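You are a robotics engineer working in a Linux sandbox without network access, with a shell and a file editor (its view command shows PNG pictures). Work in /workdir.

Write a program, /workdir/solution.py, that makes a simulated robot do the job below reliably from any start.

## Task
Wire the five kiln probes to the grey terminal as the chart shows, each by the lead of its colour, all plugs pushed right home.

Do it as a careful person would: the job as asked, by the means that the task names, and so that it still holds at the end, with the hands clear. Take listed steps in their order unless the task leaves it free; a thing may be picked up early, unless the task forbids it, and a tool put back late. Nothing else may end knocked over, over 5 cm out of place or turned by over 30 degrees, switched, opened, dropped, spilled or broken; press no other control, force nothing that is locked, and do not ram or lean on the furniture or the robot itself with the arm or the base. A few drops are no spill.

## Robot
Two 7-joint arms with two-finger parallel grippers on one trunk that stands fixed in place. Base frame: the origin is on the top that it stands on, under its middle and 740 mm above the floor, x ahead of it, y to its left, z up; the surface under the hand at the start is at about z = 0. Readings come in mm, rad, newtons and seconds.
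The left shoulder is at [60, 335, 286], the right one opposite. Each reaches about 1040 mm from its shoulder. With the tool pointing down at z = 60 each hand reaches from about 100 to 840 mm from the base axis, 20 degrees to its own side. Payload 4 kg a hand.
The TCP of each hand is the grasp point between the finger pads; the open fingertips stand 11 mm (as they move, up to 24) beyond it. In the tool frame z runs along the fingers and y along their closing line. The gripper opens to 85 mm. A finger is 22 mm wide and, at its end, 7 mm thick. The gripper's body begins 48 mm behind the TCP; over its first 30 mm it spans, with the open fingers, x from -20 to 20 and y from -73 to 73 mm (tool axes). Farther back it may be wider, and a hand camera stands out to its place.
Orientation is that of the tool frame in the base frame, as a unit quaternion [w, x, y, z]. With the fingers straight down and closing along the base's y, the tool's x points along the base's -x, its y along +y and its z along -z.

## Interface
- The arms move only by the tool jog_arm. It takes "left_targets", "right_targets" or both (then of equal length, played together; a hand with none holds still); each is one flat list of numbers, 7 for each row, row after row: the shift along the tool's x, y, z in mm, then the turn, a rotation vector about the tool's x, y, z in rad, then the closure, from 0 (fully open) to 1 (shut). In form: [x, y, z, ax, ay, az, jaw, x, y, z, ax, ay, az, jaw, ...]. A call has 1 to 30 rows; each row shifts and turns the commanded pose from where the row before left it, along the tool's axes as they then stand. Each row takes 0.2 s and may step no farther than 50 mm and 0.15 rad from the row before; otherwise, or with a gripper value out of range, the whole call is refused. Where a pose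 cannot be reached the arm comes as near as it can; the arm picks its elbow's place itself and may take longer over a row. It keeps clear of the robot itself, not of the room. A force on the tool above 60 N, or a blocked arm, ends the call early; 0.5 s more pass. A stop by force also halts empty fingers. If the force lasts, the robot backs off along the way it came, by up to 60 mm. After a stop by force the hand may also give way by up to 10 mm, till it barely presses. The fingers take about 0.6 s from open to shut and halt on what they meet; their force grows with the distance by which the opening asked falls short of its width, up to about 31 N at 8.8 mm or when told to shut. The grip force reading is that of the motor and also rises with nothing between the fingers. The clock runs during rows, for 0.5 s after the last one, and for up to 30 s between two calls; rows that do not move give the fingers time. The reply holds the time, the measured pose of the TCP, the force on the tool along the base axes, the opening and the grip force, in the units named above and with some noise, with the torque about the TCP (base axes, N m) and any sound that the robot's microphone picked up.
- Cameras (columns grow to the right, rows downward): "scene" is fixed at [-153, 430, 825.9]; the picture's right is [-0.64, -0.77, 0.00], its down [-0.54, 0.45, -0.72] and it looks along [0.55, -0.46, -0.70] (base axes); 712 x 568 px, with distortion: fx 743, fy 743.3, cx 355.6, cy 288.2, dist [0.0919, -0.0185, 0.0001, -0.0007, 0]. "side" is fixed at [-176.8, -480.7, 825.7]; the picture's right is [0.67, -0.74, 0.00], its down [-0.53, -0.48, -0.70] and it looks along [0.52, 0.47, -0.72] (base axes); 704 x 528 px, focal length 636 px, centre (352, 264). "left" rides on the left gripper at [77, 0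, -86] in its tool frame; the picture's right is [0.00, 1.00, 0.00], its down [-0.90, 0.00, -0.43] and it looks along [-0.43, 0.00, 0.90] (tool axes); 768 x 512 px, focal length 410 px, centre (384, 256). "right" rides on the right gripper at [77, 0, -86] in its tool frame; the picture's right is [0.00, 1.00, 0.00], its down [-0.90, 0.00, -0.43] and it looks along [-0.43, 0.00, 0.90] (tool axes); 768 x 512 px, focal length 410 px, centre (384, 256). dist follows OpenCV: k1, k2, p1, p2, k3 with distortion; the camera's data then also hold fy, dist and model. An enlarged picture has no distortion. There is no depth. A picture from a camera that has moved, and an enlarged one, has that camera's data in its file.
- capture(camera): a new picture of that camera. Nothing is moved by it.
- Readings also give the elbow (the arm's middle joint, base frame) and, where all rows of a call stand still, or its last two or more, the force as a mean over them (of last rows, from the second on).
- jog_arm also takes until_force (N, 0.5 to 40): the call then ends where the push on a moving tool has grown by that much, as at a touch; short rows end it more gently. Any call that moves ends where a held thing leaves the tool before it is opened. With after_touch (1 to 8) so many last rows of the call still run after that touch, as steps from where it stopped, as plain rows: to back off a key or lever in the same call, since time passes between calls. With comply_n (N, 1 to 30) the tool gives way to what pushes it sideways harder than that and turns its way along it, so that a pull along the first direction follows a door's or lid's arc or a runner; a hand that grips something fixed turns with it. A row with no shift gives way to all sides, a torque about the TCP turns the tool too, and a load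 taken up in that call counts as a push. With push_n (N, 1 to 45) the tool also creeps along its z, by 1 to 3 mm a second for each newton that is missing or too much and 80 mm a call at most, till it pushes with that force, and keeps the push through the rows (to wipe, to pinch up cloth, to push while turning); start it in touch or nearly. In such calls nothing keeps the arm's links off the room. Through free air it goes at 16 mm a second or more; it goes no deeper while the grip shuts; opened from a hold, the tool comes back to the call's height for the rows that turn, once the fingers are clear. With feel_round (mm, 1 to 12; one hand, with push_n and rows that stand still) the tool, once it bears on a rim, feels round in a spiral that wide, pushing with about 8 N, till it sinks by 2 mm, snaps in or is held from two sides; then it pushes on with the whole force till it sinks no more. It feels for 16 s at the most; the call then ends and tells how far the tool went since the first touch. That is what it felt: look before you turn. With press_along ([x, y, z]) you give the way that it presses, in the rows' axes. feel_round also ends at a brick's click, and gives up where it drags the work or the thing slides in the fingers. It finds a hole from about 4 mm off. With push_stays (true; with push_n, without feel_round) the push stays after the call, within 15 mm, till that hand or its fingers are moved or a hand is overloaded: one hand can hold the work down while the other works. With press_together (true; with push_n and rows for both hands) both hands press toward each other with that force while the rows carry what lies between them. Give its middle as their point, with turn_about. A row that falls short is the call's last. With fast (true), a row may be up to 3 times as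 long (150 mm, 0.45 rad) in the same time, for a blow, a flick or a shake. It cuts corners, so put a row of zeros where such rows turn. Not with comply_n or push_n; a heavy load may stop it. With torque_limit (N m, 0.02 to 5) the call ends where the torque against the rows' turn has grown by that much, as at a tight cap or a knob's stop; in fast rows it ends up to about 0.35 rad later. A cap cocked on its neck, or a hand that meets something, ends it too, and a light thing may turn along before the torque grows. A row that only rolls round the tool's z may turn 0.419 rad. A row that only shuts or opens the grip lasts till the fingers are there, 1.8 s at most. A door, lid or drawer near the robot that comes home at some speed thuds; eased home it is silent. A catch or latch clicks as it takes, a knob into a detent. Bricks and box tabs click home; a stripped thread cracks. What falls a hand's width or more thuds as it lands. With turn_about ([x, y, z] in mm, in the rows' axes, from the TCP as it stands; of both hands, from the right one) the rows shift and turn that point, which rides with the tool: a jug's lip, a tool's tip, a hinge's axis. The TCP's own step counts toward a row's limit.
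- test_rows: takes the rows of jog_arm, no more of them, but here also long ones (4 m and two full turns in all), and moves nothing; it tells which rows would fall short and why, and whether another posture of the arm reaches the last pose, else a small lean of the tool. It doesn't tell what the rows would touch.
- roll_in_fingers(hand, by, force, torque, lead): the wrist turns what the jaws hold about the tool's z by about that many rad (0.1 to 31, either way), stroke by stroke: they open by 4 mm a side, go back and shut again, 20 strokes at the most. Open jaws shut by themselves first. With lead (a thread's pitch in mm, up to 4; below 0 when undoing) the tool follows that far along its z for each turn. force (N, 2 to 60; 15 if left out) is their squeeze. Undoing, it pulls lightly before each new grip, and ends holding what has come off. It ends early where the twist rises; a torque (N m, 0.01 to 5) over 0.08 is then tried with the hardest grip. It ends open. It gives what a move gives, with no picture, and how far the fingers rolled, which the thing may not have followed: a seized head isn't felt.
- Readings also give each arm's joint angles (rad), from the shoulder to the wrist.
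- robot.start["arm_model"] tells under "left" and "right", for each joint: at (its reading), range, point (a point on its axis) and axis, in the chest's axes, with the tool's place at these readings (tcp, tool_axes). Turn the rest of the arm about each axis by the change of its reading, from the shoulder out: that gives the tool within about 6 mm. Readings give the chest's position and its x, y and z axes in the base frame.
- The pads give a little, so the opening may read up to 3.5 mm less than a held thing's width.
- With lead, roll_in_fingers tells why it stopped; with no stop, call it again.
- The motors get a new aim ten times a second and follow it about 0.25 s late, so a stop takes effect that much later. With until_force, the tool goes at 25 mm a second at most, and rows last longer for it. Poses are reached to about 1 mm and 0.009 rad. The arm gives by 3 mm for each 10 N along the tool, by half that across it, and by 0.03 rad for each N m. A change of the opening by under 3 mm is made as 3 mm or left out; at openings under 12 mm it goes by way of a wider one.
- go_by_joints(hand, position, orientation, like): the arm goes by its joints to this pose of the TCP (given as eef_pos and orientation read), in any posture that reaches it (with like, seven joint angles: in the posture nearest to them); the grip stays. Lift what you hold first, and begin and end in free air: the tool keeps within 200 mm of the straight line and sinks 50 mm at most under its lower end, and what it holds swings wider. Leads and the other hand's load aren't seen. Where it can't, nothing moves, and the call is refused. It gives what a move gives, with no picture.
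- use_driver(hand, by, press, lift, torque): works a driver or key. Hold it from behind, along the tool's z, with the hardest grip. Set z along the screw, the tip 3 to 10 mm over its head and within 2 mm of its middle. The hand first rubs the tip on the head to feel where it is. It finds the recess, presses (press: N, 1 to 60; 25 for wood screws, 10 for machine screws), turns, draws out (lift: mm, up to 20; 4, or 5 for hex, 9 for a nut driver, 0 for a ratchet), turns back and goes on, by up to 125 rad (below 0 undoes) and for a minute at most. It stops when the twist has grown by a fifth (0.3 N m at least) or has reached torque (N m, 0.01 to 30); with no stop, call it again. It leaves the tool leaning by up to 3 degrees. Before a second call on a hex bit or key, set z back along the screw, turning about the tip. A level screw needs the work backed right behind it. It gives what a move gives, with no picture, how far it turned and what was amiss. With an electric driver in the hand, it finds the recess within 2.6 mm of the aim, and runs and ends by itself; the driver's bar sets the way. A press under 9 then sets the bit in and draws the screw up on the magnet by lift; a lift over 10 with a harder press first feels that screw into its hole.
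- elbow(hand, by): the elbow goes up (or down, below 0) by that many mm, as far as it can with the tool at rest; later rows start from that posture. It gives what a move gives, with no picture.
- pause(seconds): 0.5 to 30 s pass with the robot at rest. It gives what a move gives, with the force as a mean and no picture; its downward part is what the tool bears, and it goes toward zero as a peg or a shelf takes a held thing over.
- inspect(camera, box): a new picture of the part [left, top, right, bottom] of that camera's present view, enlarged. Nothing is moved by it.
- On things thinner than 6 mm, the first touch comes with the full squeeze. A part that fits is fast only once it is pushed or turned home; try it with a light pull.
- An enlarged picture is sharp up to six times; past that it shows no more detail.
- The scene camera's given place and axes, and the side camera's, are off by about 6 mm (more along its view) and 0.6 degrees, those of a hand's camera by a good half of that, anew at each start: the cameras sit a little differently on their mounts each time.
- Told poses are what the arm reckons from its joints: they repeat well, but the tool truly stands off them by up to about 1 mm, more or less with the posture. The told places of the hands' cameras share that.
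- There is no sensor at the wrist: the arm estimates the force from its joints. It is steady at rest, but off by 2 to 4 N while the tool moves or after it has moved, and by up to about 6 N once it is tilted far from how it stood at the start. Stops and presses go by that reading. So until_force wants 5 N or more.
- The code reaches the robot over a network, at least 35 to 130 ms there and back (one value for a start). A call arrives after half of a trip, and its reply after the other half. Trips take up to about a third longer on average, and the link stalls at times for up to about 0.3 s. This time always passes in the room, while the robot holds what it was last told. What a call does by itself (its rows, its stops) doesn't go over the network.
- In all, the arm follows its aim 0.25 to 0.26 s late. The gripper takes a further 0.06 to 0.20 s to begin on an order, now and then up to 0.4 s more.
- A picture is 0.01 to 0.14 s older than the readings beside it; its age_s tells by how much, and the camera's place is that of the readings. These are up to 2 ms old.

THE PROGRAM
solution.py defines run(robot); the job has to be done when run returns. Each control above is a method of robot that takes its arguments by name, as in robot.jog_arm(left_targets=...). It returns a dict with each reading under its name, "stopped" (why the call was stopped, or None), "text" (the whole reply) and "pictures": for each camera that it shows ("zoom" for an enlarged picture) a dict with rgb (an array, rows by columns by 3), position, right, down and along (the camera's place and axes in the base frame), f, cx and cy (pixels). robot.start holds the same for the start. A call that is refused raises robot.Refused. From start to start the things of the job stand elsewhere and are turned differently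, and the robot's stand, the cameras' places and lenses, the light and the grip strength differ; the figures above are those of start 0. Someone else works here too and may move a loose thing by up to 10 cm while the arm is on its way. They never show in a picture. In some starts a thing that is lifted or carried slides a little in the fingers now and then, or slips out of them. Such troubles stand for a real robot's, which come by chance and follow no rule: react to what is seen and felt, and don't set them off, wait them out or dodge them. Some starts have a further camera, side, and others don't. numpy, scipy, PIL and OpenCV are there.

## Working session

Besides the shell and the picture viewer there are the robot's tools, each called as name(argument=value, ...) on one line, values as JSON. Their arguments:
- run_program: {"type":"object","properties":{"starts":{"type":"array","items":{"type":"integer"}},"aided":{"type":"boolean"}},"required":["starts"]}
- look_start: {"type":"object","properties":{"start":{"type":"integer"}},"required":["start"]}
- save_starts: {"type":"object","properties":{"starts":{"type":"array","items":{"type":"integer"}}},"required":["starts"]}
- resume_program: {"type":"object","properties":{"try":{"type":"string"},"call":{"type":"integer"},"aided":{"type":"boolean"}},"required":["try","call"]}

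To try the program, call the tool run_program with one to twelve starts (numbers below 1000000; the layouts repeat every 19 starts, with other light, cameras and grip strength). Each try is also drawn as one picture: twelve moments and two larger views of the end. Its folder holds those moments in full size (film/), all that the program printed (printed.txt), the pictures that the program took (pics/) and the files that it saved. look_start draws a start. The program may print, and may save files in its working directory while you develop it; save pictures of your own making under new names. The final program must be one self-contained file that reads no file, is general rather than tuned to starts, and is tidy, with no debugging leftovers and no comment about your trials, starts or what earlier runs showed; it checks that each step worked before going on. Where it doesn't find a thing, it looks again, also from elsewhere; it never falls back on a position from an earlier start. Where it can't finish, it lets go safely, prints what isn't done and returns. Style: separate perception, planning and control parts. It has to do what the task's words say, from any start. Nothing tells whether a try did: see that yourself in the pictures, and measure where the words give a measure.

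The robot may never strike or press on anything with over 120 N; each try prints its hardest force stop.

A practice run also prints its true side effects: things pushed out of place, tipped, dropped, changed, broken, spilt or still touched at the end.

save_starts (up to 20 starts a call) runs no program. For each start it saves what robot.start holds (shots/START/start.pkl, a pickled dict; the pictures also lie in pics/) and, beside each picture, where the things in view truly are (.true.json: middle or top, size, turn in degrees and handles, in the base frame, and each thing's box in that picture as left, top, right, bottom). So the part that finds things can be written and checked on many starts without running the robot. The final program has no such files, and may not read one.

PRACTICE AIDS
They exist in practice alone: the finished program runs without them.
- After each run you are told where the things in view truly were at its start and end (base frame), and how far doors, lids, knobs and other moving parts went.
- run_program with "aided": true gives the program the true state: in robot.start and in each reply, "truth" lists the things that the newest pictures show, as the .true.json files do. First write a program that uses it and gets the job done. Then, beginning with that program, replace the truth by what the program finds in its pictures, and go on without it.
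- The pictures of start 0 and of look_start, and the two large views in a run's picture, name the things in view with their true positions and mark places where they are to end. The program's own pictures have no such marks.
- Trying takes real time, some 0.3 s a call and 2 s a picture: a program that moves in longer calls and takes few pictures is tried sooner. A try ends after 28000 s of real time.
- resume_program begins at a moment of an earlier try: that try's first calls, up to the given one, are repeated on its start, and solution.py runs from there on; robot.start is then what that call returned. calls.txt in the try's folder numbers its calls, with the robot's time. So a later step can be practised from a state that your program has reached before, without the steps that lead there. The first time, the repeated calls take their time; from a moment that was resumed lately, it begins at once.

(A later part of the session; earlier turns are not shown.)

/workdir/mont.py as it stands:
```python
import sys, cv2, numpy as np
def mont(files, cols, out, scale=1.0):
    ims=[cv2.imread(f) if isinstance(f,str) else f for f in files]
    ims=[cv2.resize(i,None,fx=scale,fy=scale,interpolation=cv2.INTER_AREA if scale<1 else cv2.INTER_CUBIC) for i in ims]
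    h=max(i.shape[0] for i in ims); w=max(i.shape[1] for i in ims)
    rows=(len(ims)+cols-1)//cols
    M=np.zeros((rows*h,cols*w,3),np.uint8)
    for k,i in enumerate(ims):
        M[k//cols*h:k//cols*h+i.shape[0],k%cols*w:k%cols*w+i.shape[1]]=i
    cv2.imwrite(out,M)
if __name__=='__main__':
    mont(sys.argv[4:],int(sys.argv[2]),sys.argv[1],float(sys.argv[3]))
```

View /workdir/view/a.png

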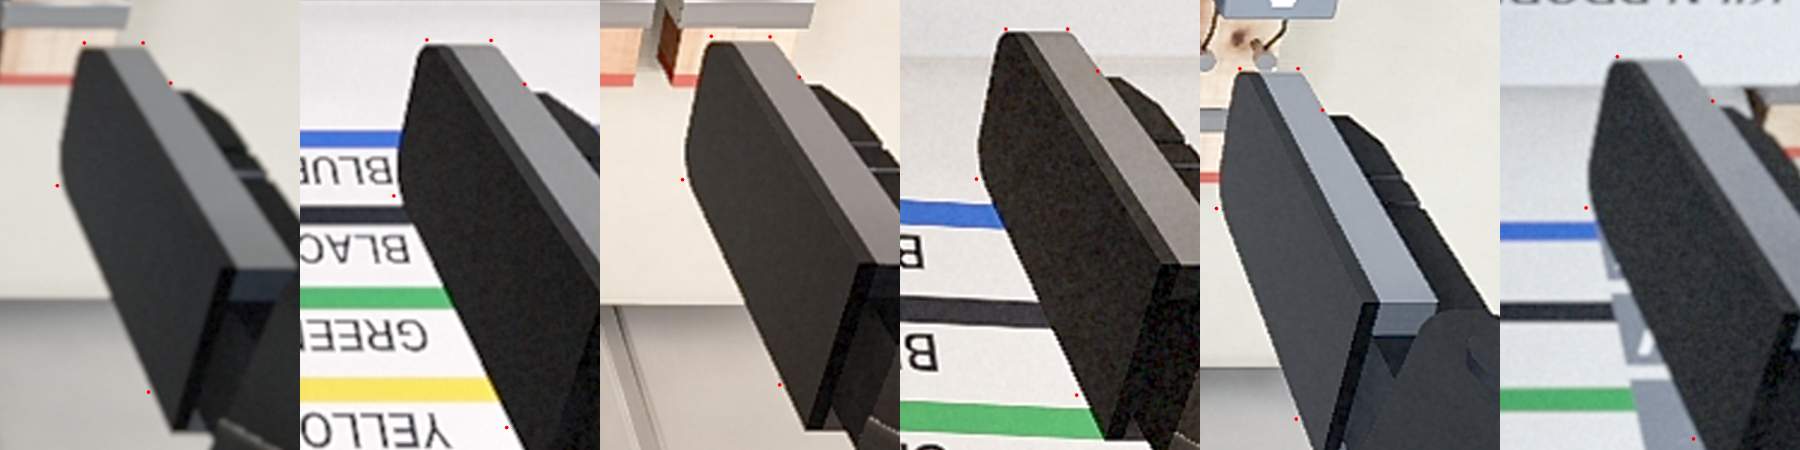

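```bash
cd /workdir && ls && ls src runs && cat src/a_head.py src/b_view.py dev.py
```

```text
dev.py
geo.py
lib0.py
lib1.py
mont.py
pics
runs
shots
solution.py
src
start0
view
runs:
002_start0
003_start0
004_start0
005_start0
005_start12
005_start18
005_start2
006_start1
006_start3
006_start4
006_start5
006_start7
006_start8

src:
a_head.py
b_view.py
"""Wire the kiln probes to the terminal as the wiring chart shows.

The hand cameras find the sockets, read the chart and map the leads. Each plug
is taken by its barrel from above, lined up with its socket in the hand camera
and pushed until it snaps home. A plug that can't be taken where it lies is
first moved to a free place. Lengths are in mm, angles in rad, forces in N.
"""
from dataclasses import dataclass, field
from itertools import combinations

import cv2
import numpy as np
from scipy import ndimage, optimize
from scipy.spatial.transform import Rotation

# The leads. Distances along a plug count from its shoulder, where the pin begins.
COLOURS = ("red", "yellow", "green", "blue", "black")
BARREL_LENGTH, BARREL_RADIUS = 30.0, 7.5
PIN_LENGTH, PIN_RADIUS = 30.0, 3.0
SLEEVE_LENGTH = 10.0
CABLE_LENGTH = 455.0

# The terminal and the probes.
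SOCKET_HEIGHT, SOCKET_PITCH = 50.0, 50.0
CASE_HEIGHT = 86.0

# The robot.
SIDES = {"left": 1.0, "right": -1.0}
PAD_HALF_WIDTH, PAD_THICKNESS = 11.0, 7.0
FULL_OPENING = 85.0
TIP_OPEN, TIP_SHUT = 11.0, 24.0
UP = np.array([0.0, 0.0, 1.0])


# ---------------------------------------------------------------------------
# Geometry
# ---------------------------------------------------------------------------

def heading(yaw):
    return np.array([np.cos(yaw), np.sin(yaw)])


def across(yaw):
    return np.array([-np.sin(yaw), np.cos(yaw)])


def bearing(vector):
    return float(np.arctan2(vector[1], vector[0]))


def wrap(angle):
    return (angle + np.pi) % (2 * np.pi) - np.pi


def distance(a, b):
    return np.linalg.norm(np.subtract(a, b), axis=-1)


def at_height(xy, z):
    xy = np.asarray(xy, float)[..., :2]
    return np.concatenate([xy, np.full(xy.shape[:-1] + (1,), float(z))], axis=-1)


def rectangle(x0, x1, y0, y1, step=1.0):
    """Points that fill a rectangle."""
    xs = np.linspace(x0, x1, int(round((x1 - x0) / step)) + 1)
    ys = np.linspace(y0, y1, int(round((y1 - y0) / step)) + 1)
    return np.stack(np.meshgrid(xs, ys), axis=-1).reshape(-1, 2)


def place(points, origin, yaw):
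    """Plane points turned by yaw and shifted; origin and yaw may be arrays of poses."""
    c, s = np.cos(yaw)[..., None], np.sin(yaw)[..., None]
    x, y = points[:, 0], points[:, 1]
    return np.stack([c * x - s * y, s * x + c * y], axis=-1) + np.asarray(origin)[..., None, :]


def tool_axes(yaw, pitch=0.0):
    """Fingers down with the camera behind them, leaning forward by pitch."""
    return Rotation.from_euler("ZY", [yaw, -pitch]).as_matrix() @ np.diag([-1.0, 1.0, -1.0])


def axes_of(quaternion):
    return Rotation.from_quat(np.roll(quaternion, -1)).as_matrix()


# ---------------------------------------------------------------------------
# Perception: cameras
# ---------------------------------------------------------------------------

def lookup(image, pixels):
    """Bilinear samples of an image at (column, row) places of any array shape."""
    flat = np.asarray(pixels, np.float32).reshape(-1, 2)
    padded = np.pad(flat, ((0, -len(flat) % 1024), (0, 0))).reshape(-1, 1024, 2)
    values = cv2.remap(image, padded, None, cv2.INTER_LINEAR)
    values = values.reshape((-1,) + image.shape[2:])[:len(flat)]
    return values.reshape(np.shape(pixels)[:-1] + image.shape[2:])


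class Mount:
    """Where a hand's camera sits on its tool."""

    def __init__(self, picture, tcp, axes):
        self.axes = np.array([picture["right"], picture["down"], picture["along"]]) @ axes
        self.told = (np.asarray(picture["position"]) - tcp) @ axes
        self.error = np.zeros(3)


class View:
    """A hand camera's picture, with the poses of the camera and its tool."""

    def __init__(self, picture, mount):
        self.rgb = np.asarray(picture["rgb"], np.float32)
        self.focal = picture["f"]
        self.centre = np.array([picture["cx"], picture["cy"]]) - 0.5
        self.axes = np.array([picture["right"], picture["down"], picture["along"]])
        self.tool = self.axes.T @ mount.axes
        self.tcp = np.asarray(picture["position"]) - self.tool @ mount.told
        self.origin = self.from_tool(mount.told + mount.error)

    def from_tool(self, points):
        return np.asarray(points) @ self.tool.T + self.tcp

    def project(self, points):
        local = (np.asarray(points) - self.origin) @ self.axes.T
        return local[..., :2] / np.maximum(local[..., 2:], 1.0) * self.focal + self.centre

    def sample(self, points):
        return lookup(self.rgb, self.project(points))

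    def shows(self, points):
        """Whether the points are in the picture and clear of the fingers."""
        column, row = np.moveaxis(self.project(points), -1, 0)
        height, width = self.rgb.shape[:2]
        fingertips = self.project(self.from_tool([PAD_HALF_WIDTH + 1, 0, TIP_SHUT + 1]))[1]
        return (column > 1) & (column < width - 2) & (row > 1) & (row < min(height - 2, fingertips))

    def through(self, points, z):
        """Where the lines of sight through the points reach the height z."""
        rays = np.asarray(points) - self.origin
        return self.origin + rays * (z - self.origin[2]) / rays[..., 2:]

    def box_round(self, points):
        """The part of the picture that holds the points, for an enlarged picture."""
        pixels = self.project(points)
        size = self.rgb.shape[1::-1]
        corners = np.clip([pixels.min(axis=0), pixels.max(axis=0)], 0, size)
        return [int(round(v)) for v in corners.ravel()]


class Edges:
    """Rates how well short line pieces, given in the tool's frame, lie on a picture's edges."""

    def __init__(self, view, blur):
        self.view = view
        smooth = cv2.GaussianBlur(np.sqrt(view.rgb + 4), (0, 0), blur)
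        self.slopes = [cv2.Sobel(smooth, cv2.CV_32F, *order) * blur / 8 for order in ((1, 0), (0, 1))]

    def support(self, starts, ends):
        a, b = (self.view.project(self.view.from_tool(p)) for p in (starts, ends))
        along = (b - a) / distance(a, b)[..., None]
        by_column, by_row = (lookup(slope, (a + b) / 2) for slope in self.slopes)
        crossing = np.linalg.norm(by_row * along[..., :1] - by_column * along[..., 1:], axis=-1)
        running = np.linalg.norm(by_column * along[..., :1] + by_row * along[..., 1:], axis=-1)
        strength = np.maximum(crossing - 0.5 * running, 0)
        return (strength / (strength + 0.6)).mean(axis=-1)


def line_pieces(*lines):
    """Start and end points of the pieces of some polylines."""
    return np.vstack([line[:-1] for line in lines]), np.vstack([line[1:] for line in lines])


def grid(*ranges):
    return np.stack(np.meshgrid(*ranges), axis=-1).reshape(-1, len(ranges))


def climb(score, start, steps):
    """The nearest maximum of a score and its value."""
    simplex = np.vstack([start, start + np.diag(steps)])
    best = optimize.minimize(lambda p: -score(p), start, method="Nelder-Mead",
                             options={"initial_simplex": simplex, "xatol": 0.01, "fatol": 1e-5})
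    return best.x, -best.fun


def mount_error(view, opening):
    """How far the camera truly is from its assumed place, by the outline of the open pads."""
    lines = []
    for side in SIDES.values():
        inner, outer = side * opening / 2, side * (opening / 2 + PAD_THICKNESS)
        corners = [(PAD_HALF_WIDTH, outer, TIP_OPEN - 8), (PAD_HALF_WIDTH, outer, TIP_OPEN),
                   (PAD_HALF_WIDTH, inner, TIP_OPEN), (-PAD_HALF_WIDTH, inner, TIP_OPEN),
                   (-PAD_HALF_WIDTH, inner, TIP_OPEN - 30)]
        lines += [np.linspace(a, b, 9) for a, b in zip(corners, corners[1:])]
    starts, ends = line_pieces(*lines)
    trials = grid(*[np.arange(-9, 9.1, 0.75)] * 3)
    rough = Edges(view, 2.0).support(starts - trials[:, None], ends - trials[:, None])
    sharp = Edges(view, 1.0)
    return climb(lambda e: sharp.support(starts - e, ends - e), trials[np.argmax(rough)], [0.4] * 3)


import pickle, glob, json, time
import numpy as np, cv2
from mont import mont
exec(''.join(open(f).read() for f in sorted(glob.glob('/workdir/src/[a-y]_*.py'))))
def start_mount(s,h):
    st=pickle.load(open(f'/workdir/shots/{s}/start.pkl','rb'))
    return Mount(st['pictures'][h],np.array(st[h+'_eef_pos']),axes_of(st[h+'_orientation'])),st
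def pic(f):
    return list(pickle.load(open(f,'rb'))['pictures'].values())[0]
def bgr(a): return np.clip(a,0,255).astype(np.uint8)[...,::-1].copy()
```

```bash
cd /workdir && cat lib1.py && cat solution.py | head -150; nproc; free -g
```

```text
import time, pickle
_log=open("log.txt","w")
def print(*a): _log.write(" ".join(map(str,a))+"\n"); _log.flush()
import numpy as np, cv2
from scipy.spatial.transform import Rotation as Rot

def quat_R(q):
    return Rot.from_quat([q[1],q[2],q[3],q[0]]).as_matrix()
R0=np.diag([-1.,1,-1])
def toolR(yaw=0,pitch=0,roll=0):
    # yaw about base z; pitch>0: fingers lean to point forward
    return Rot.from_euler('z',yaw,degrees=True).as_matrix()@Rot.from_euler('y',-pitch,degrees=True).as_matrix()@Rot.from_euler('x',roll,degrees=True).as_matrix()@R0
class Arms:
    def __init__(s,robot):
        s.r=robot; s.last=robot.start
        s.p={h:np.array(s.last[h+'_eef_pos'],float) for h in('left','right')}
        s.R={h:quat_R(s.last[h+'_orientation']) for h in('left','right')}
        s.jaw={'left':0.,'right':0.}
        s.n=0
    def rows(s,h,p,R,jaw,n):
        p0,Ra=s.p[h],s.R[h]
        rv=Rot.from_matrix(Ra.T@R).as_rotvec()/n
        out=[];Rc=Ra.copy()
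        for i in range(n):
            out.append([*(Rc.T@((p-p0)/n)),*rv,jaw]); Rc=Rc@Rot.from_rotvec(rv).as_matrix()
        return out
    def move(s,step=40,**kw):
        tg={h:kw.pop(h) for h in('left','right') if h in kw}
        n=1
        for h,t in tg.items():
            p=np.array(t[0],float);R=t[1]
            n=max(n,int(np.ceil(np.linalg.norm(p-s.p[h])/step)),int(np.ceil(Rot.from_matrix(s.R[h].T@R).magnitude()/0.14)))
        rows={}
        for h,t in tg.items():
            if len(t)>2: s.jaw[h]=t[2]
            rows[h]=s.rows(h,np.array(t[0],float),t[1],s.jaw[h],n)
            s.p[h]=np.array(t[0],float); s.R[h]=t[1]
        for i in range(0,n,30):
            t0=time.time()
            r=s.r.jog_arm(**{h+'_targets':[float(x) for row in rows[h][i:i+30] for x in row] for h in rows},**kw)
            s.last=r
            print('move',n,'rows real',round(time.time()-t0,1),'t',r['time_s'],'stopped',r['stopped'],list(r.get('pictures',{})))
            for h in tg: print('   ',h,np.round(s.p[h],1),r[h+'_eef_pos'],r[h+'_orientation'],'F',r[h+'_force'],'op',r[h+'_opening'],r[h+'_grasp_force'],r[h+'_joint angles'])
            if r['stopped']:
                for h in tg:
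                    s.p[h]=np.array(r[h+'_eef_pos'],float); s.R[h]=quat_R(r[h+'_orientation'])
                break
        return r
    def pic(s,cam,name,box=None):
        t0=time.time()
        r=s.r.capture(camera=cam) if box is None else s.r.inspect(camera=cam,box=box)
        p=r['pictures'][cam if box is None else 'zoom']
        print('pic',name,round(time.time()-t0,1),p['rgb'].shape,p['f'],p['cx'],p['cy'],r.get('time_s'))
        pickle.dump(r,open(name+'.pkl','wb'))
        cv2.imwrite(name+'.png',p['rgb'][...,::-1])
        return p
import time, pickle
_log=open("log.txt","w")
def print(*a): _log.write(" ".join(map(str,a))+"\n"); _log.flush()
import numpy as np, cv2
from scipy.spatial.transform import Rotation as Rot

def quat_R(q):
    return Rot.from_quat([q[1],q[2],q[3],q[0]]).as_matrix()
R0=np.diag([-1.,1,-1])
def toolR(yaw=0,pitch=0,roll=0):
    # yaw about base z; pitch>0: fingers lean to point forward
    return Rot.from_euler('z',yaw,degrees=True).as_matrix()@Rot.from_euler('y',-pitch,degrees=True).as_matrix()@Rot.from_euler('x',roll,degrees=True).as_matrix()@R0
class Arms:
    def __init__(s,robot):
        s.r=robot; s.last=robot.start
        s.p={h:np.array(s.last[h+'_eef_pos'],float) for h in('left','right')}
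        s.R={h:quat_R(s.last[h+'_orientation']) for h in('left','right')}
        s.jaw={'left':0.,'right':0.}
        s.n=0
    def rows(s,h,p,R,jaw,n):
        p0,Ra=s.p[h],s.R[h]
        rv=Rot.from_matrix(Ra.T@R).as_rotvec()/n
        out=[];Rc=Ra.copy()
        for i in range(n):
            out.append([*(Rc.T@((p-p0)/n)),*rv,jaw]); Rc=Rc@Rot.from_rotvec(rv).as_matrix()
        return out
    def move(s,step=40,**kw):
        tg={h:kw.pop(h) for h in('left','right') if h in kw}
        n=1
        for h,t in tg.items():
            p=np.array(t[0],float);R=t[1]
            n=max(n,int(np.ceil(np.linalg.norm(p-s.p[h])/step)),int(np.ceil(Rot.from_matrix(s.R[h].T@R).magnitude()/0.14)))
        rows={}
        for h,t in tg.items():
            if len(t)>2: s.jaw[h]=t[2]
            rows[h]=s.rows(h,np.array(t[0],float),t[1],s.jaw[h],n)
            s.p[h]=np.array(t[0],float); s.R[h]=t[1]
        for i in range(0,n,30):
            t0=time.time()
            r=s.r.jog_arm(**{h+'_targets':[float(x) for row in rows[h][i:i+30] for x in row] for h in rows},**kw)
            s.last=r
            print('move',n,'rows real',round(time.time()-t0,1),'t',r['time_s'],'stopped',r['stopped'],list(r.get('pictures',{})))
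            for h in tg: print('   ',h,np.round(s.p[h],1),r[h+'_eef_pos'],r[h+'_orientation'],'F',r[h+'_force'],'op',r[h+'_opening'],r[h+'_grasp_force'],r[h+'_joint angles'])
            if r['stopped']:
                for h in tg:
                    s.p[h]=np.array(r[h+'_eef_pos'],float); s.R[h]=quat_R(r[h+'_orientation'])
                break
        return r
    def pic(s,cam,name,box=None):
        t0=time.time()
        r=s.r.capture(camera=cam) if box is None else s.r.inspect(camera=cam,box=box)
        p=r['pictures'][cam if box is None else 'zoom']
        print('pic',name,round(time.time()-t0,1),p['rgb'].shape,p['f'],p['cx'],p['cy'],r.get('time_s'))
        pickle.dump(r,open(name+'.pkl','wb'))
        cv2.imwrite(name+'.png',p['rgb'][...,::-1])
        return p
def plugs(T):
    out=[]
    for t in T:
        if t['name'].endswith('plug'):
            lead=[l for l in T if l['name']==t['name'].replace('plug','lead')][0]
            c=np.array(t['centre']); e=min(lead['corners'],key=lambda q:np.linalg.norm(c-q))
            d=(c-e)[:2]; d/=np.linalg.norm(d)
            out.append((t['name'],c,d,t))
    return out
def rel(A,h,name,tag):
    r=A.last; p=np.array(r[h+'_eef_pos']); R=quat_R(r[h+'_orientation'])
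    t=min([t for t in r['truth'] if t['name']==name],key=lambda t:np.linalg.norm(p-t['centre']))
    print('REL',tag,(R.T@(t['centre']-p)).round(1),t['yaw'],t['tilt'],t['centre'],r[h+'_opening'],r[h+'_grasp_force'],r['stopped'],[l for l in r['text'].split('\n') if 'heard' in l])
def run(robot):
    A=Arms(robot)
    T=robot.start['truth']; cx=[t for t in T if 'chart' in t['name']][0]['centre'][0]
    for h,s,like in (('left',1,[0.3,0.2,-0.2,1.6,0,1.4,2.6]),('right',-1,[0.3,0.2,-0.2,1.6,0,1.4,2.6])):
        try:
            r=robot.go_by_joints(hand=h,position=[350,s*200,350],orientation=[0,0,1,0],like=like)
            print('gbj',r['time_s'],r[h+'_joint angles'],r[h+'_eef_pos'])
            A.p[h]=np.array([350,s*200,350.]); A.R[h]=toolR()
        except robot.Refused as e: print('refused',e)
    P=plugs(T); C=[]
    for n,c,d,t in P:
        h='left' if d[1]>0 else 'right'; s=1 if h=='left' else -1
        if np.hypot(c[0]-60,c[1]-s*335)>270 and c[0]<cx-315:
            C.append((min(np.linalg.norm(c-o[1]) for o in P if o[3] is not t),n,c,d,h,s))
    _,n,c,d,h,s=max(C,key=lambda x:x[0])
    yaw=np.degrees(np.arctan2(d[1],d[0]))
    A.move(**{h:([*(c[:2]-12*d),110],toolR(yaw),0.68)})
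    A.pic(h,'pre')
    n,c,d,t=min([q for q in plugs(A.last['truth']) if q[0]==n],key=lambda q:np.linalg.norm(q[1]-c))
    yaw=np.degrees(np.arctan2(d[1],d[0])); g=c[:2]-12*d
    A.move(**{h:([*g,60],toolR(yaw))});rel(A,h,n,'above')
    A.move(**{h:([*g,26],toolR(yaw))})
    A.move(**{h:([*g,26],toolR(yaw),1.0)}); rel(A,h,n,'grasp')
    A.pic(h,'in0',[284,250,484,470])
    A.move(**{h:([*g,130],toolR(yaw))}); rel(A,h,n,'lift')
    for k in range(3):
        A.move(step=25,**{h:([cx-330,s*50,130],toolR(0))}); rel(A,h,n,'carry')
        A.move(step=25,**{h:([cx-330,s*50,70],toolR(0))}); rel(A,h,n,'down')
        A.pic(h,'in%d'%(k+1),[284,250,484,470])
        A.move(step=25,**{h:([*g,130],toolR(yaw))}); rel(A,h,n,'back')
    A.move(**{h:([*g,27],toolR(yaw))}); A.move(**{h:([*g,27],toolR(yaw),0.68)}); rel(A,h,n,'put'); A.move(**{h:([*g,80],toolR(yaw),0.5)})
    # lengthwise pinch
    n,c,d,t=min([q for q in plugs(A.last['truth']) if q[0]==n],key=lambda q:np.linalg.norm(q[1]-c))
    yaw=np.degrees(np.arctan2(d[1],d[0])); g=c[:2]-10*d; R=toolR(yaw-s*90)
    A.move(**{h:([*g,45],R,0.5)})
    r=A.move(until_force=5,step=3,**{h:([*g,28],R)}); rel(A,h,n,'touch'); z=r[h+'_eef_pos'][2]+1.5
    A.move(**{h:([*g,z],R)});A.move(**{h:([*g,z],R,1.0)}); rel(A,h,n,'endpinch')
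    A.move(**{h:([*g,80],R)}); rel(A,h,n,'endlift');A.pic(h,'end')
    g=g+[0,-s*50]
    A.move(**{h:([*g,80],R)}); A.move(**{h:([*g,z+1],R)});  rel(A,h,n,'enddown'); A.move(**{h:([*g,z+1],R,0.5)});A.move(**{h:([*g,80],R,0.7)})
    # cable pinch just behind the relief
    n,c,d,t=min([q for q in plugs(A.last['truth']) if q[0]==n],key=lambda q:np.linalg.norm(q[1]-c))
    yaw=np.degrees(np.arctan2(d[1],d[0])); g=c[:2]-75*d; R=toolR(yaw)
    A.move(**{h:([*g,45],R,0.7)})
    r=A.move(until_force=5,step=3,**{h:([*g,18],R)}); z=r[h+'_eef_pos'][2]+1.5
    A.move(**{h:([*g,z],R)});A.move(**{h:([*g,z],R,1.0)}); rel(A,h,n,'cablepinch')
    A.move(**{h:([*g,80],R)}); rel(A,h,n,'cablelift');A.pic(h,'cable')
    A.move(**{h:([*(g-60*d),35],R)}); rel(A,h,n,'cabletow')
    A.move(**{h:([*(g-60*d),35],R,0.7)}); A.move(**{h:([*(g-60*d),135],R,0.7)}); rel(A,h,n,'done')
2
               total        used        free      shared  buff/cache   available
Mem:               3           0           3           0           0           3
Swap:              0           0           0
```

View /workdir/start0/pics/000_scene.png

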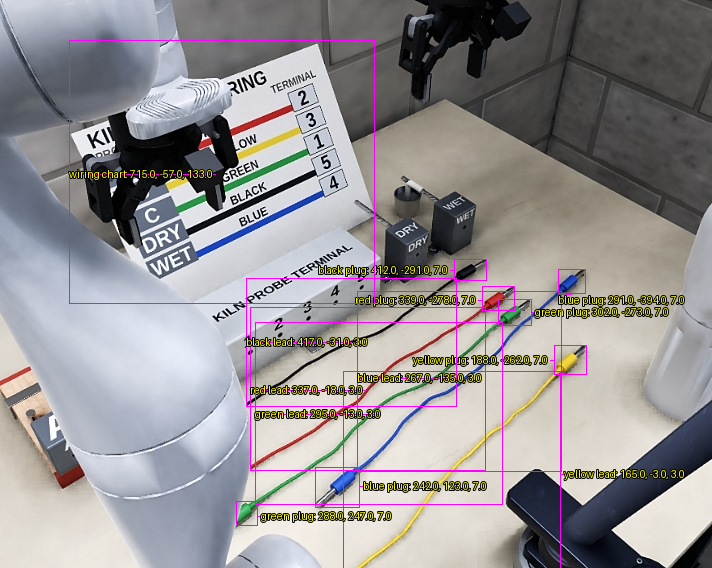

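```bash
cd /workdir && python3 mont.py view/m1.png 2 0.9 runs/005_start0/{top,chart,face}_{l,r}.png && python3 mont.py view/m2.png 2 0.9 runs/005_start12/{top,chart,face}_{l,r}.png && cat shots/0/pics/*left*.true.json | head -c 3000; ls shots/0 shots/0/pics; cat mont.py
```

```text
{"time_s": 0.0, "things": [{"name": "red lead", "centre": [337.0, -18.0, 3.0], "corners": [[338.0, -245.0, 7.0], [334.0, 209.0, 7.0], [334.0, 209.0, 7.0], [338.0, -245.0, 7.0]], "top_z": 7.0, "box": [0, 38, 415, 63]}, {"name": "red plug", "centre": [334.0, 242.0, 7.0], "size": [15.0, 15.0, 70.0], "yaw": 1.0, "tilt": 90, "foot_top_z": [-1.0, 16.0], "box": [414, 38, 489, 56]}, {"name": "red plug", "centre": [339.0, -278.0, 7.0], "size": [15.0, 15.0, 70.0], "yaw": -180.0, "tilt": 90, "foot_top_z": [-1.0, 16.0]}, {"name": "yellow lead", "centre": [165.0, -3.0, 3.0], "corners": [[185.0, -229.0, 7.0], [146.0, 223.0, 7.0], [146.0, 223.0, 7.0], [185.0, -229.0, 7.0]], "top_z": 7.0}, {"name": "yellow plug", "centre": [143.0, 256.0, 7.0], "size": [15.0, 15.0, 70.0], "yaw": -176.0, "tilt": 90, "foot_top_z": [-1.0, 16.0]}, {"name": "yellow plug", "centre": [188.0, -262.0, 7.0], "size": [15.0, 15.0, 70.0], "yaw": 5.0, "tilt": 90, "foot_top_z": [-1.0, 16.0]}, {"name": "green lead", "centre": [295.0, -13.0, 3.0], "corners": [[301.0, -240.0, 7.0], [289.0, 214.0, 7.0], [289.0, 214.0, 7.0], [301.0, -240.0, 7.0]], "top_z": 7.0, "box": [0, 0, 256, 12]}, {"name": "green plug", "centre": [288.0, 247.0, 7.0], "size": [15.0, 15.0, 70.0], "yaw": -179.0, "tilt": 90, "foot_top_z": [-1.0, 16.0]}, {"name": "green plug", "centre": [302.0, -273.0, 7.0], "size": [15.0, 15.0, 70.0], "yaw": 2.0, "tilt": 90, "foot_top_z": [-1.0, 16.0]}, {"name": "black lead", "centre": [417.0, -31.0, 3.0], "corners": [[424.0, 196.0, 7.0], [424.0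, 196.0, 7.0], [412.0, -258.0, 7.0], [412.0, -258.0, 7.0]], "top_z": 7.0, "box": [0, 122, 398, 147]}, {"name": "black plug", "centre": [425.0, 229.0, 7.0], "size": [15.0, 15.0, 70.0], "yaw": 178.0, "tilt": 90, "foot_top_z": [-1.0, 16.0], "box": [398, 137, 466, 153]}, {"name": "black plug", "centre": [412.0, -291.0, 7.0], "size": [15.0, 15.0, 70.0], "yaw": -1.0, "tilt": 90, "foot_top_z": [-1.0, 16.0]}, {"name": "blue lead", "centre": [267.0, -135.0, 3.0], "corners": [[288.0, -361.0, 7.0], [245.0, 91.0, 7.0], [245.0, 91.0, 7.0], [288.0, -361.0, 7.0]], "top_z": 7.0}, {"name": "blue plug", "centre": [242.0, 123.0, 7.0], "size": [15.0, 15.0, 70.0], "yaw": 6.0, "tilt": 90, "foot_top_z": [-1.0, 16.0]}, {"name": "blue plug", "centre": [291.0, -394.0, 7.0], "size": [15.0, 15.0, 70.0], "yaw": -175.0, "tilt": 90, "foot_top_z": [-1.0, 16.0]}, {"name": "wiring chart", "centre": [715.0, -57.0, 133.0], "size": [420.0, 193.0, 265.0], "yaw": -90.0, "tilt": 0, "foot_top_z": [0.0, 265.0], "box": [0, 302, 365, 512]}]}shots/0:
pics
start.pkl

shots/0/pics:
000_left.json
000_left.png
000_left.true.json
000_right.json
000_right.png
000_right.true.json
000_scene.json
000_scene.png
000_scene.true.json
000_side.json
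000_side.png
000_side.true.json
import sys, cv2, numpy as np
def mont(files, cols, out, scale=1.0):
    ims=[cv2.imread(f) if isinstance(f,str) else f for f in files]
    ims=[cv2.resize(i,None,fx=scale,fy=scale,interpolation=cv2.INTER_AREA if scale<1 else cv2.INTER_CUBIC) for i in ims]
    h=max(i.shape[0] for i in ims); w=max(i.shape[1] for i in ims)
    rows=(len(ims)+cols-1)//cols
    M=np.zeros((rows*h,cols*w,3),np.uint8)
    for k,i in enumerate(ims):
        M[k//cols*h:k//cols*h+i.shape[0],k%cols*w:k%cols*w+i.shape[1]]=i
    cv2.imwrite(out,M)
if __name__=='__main__':
    mont(sys.argv[4:],int(sys.argv[2]),sys.argv[1],float(sys.argv[3]))
```

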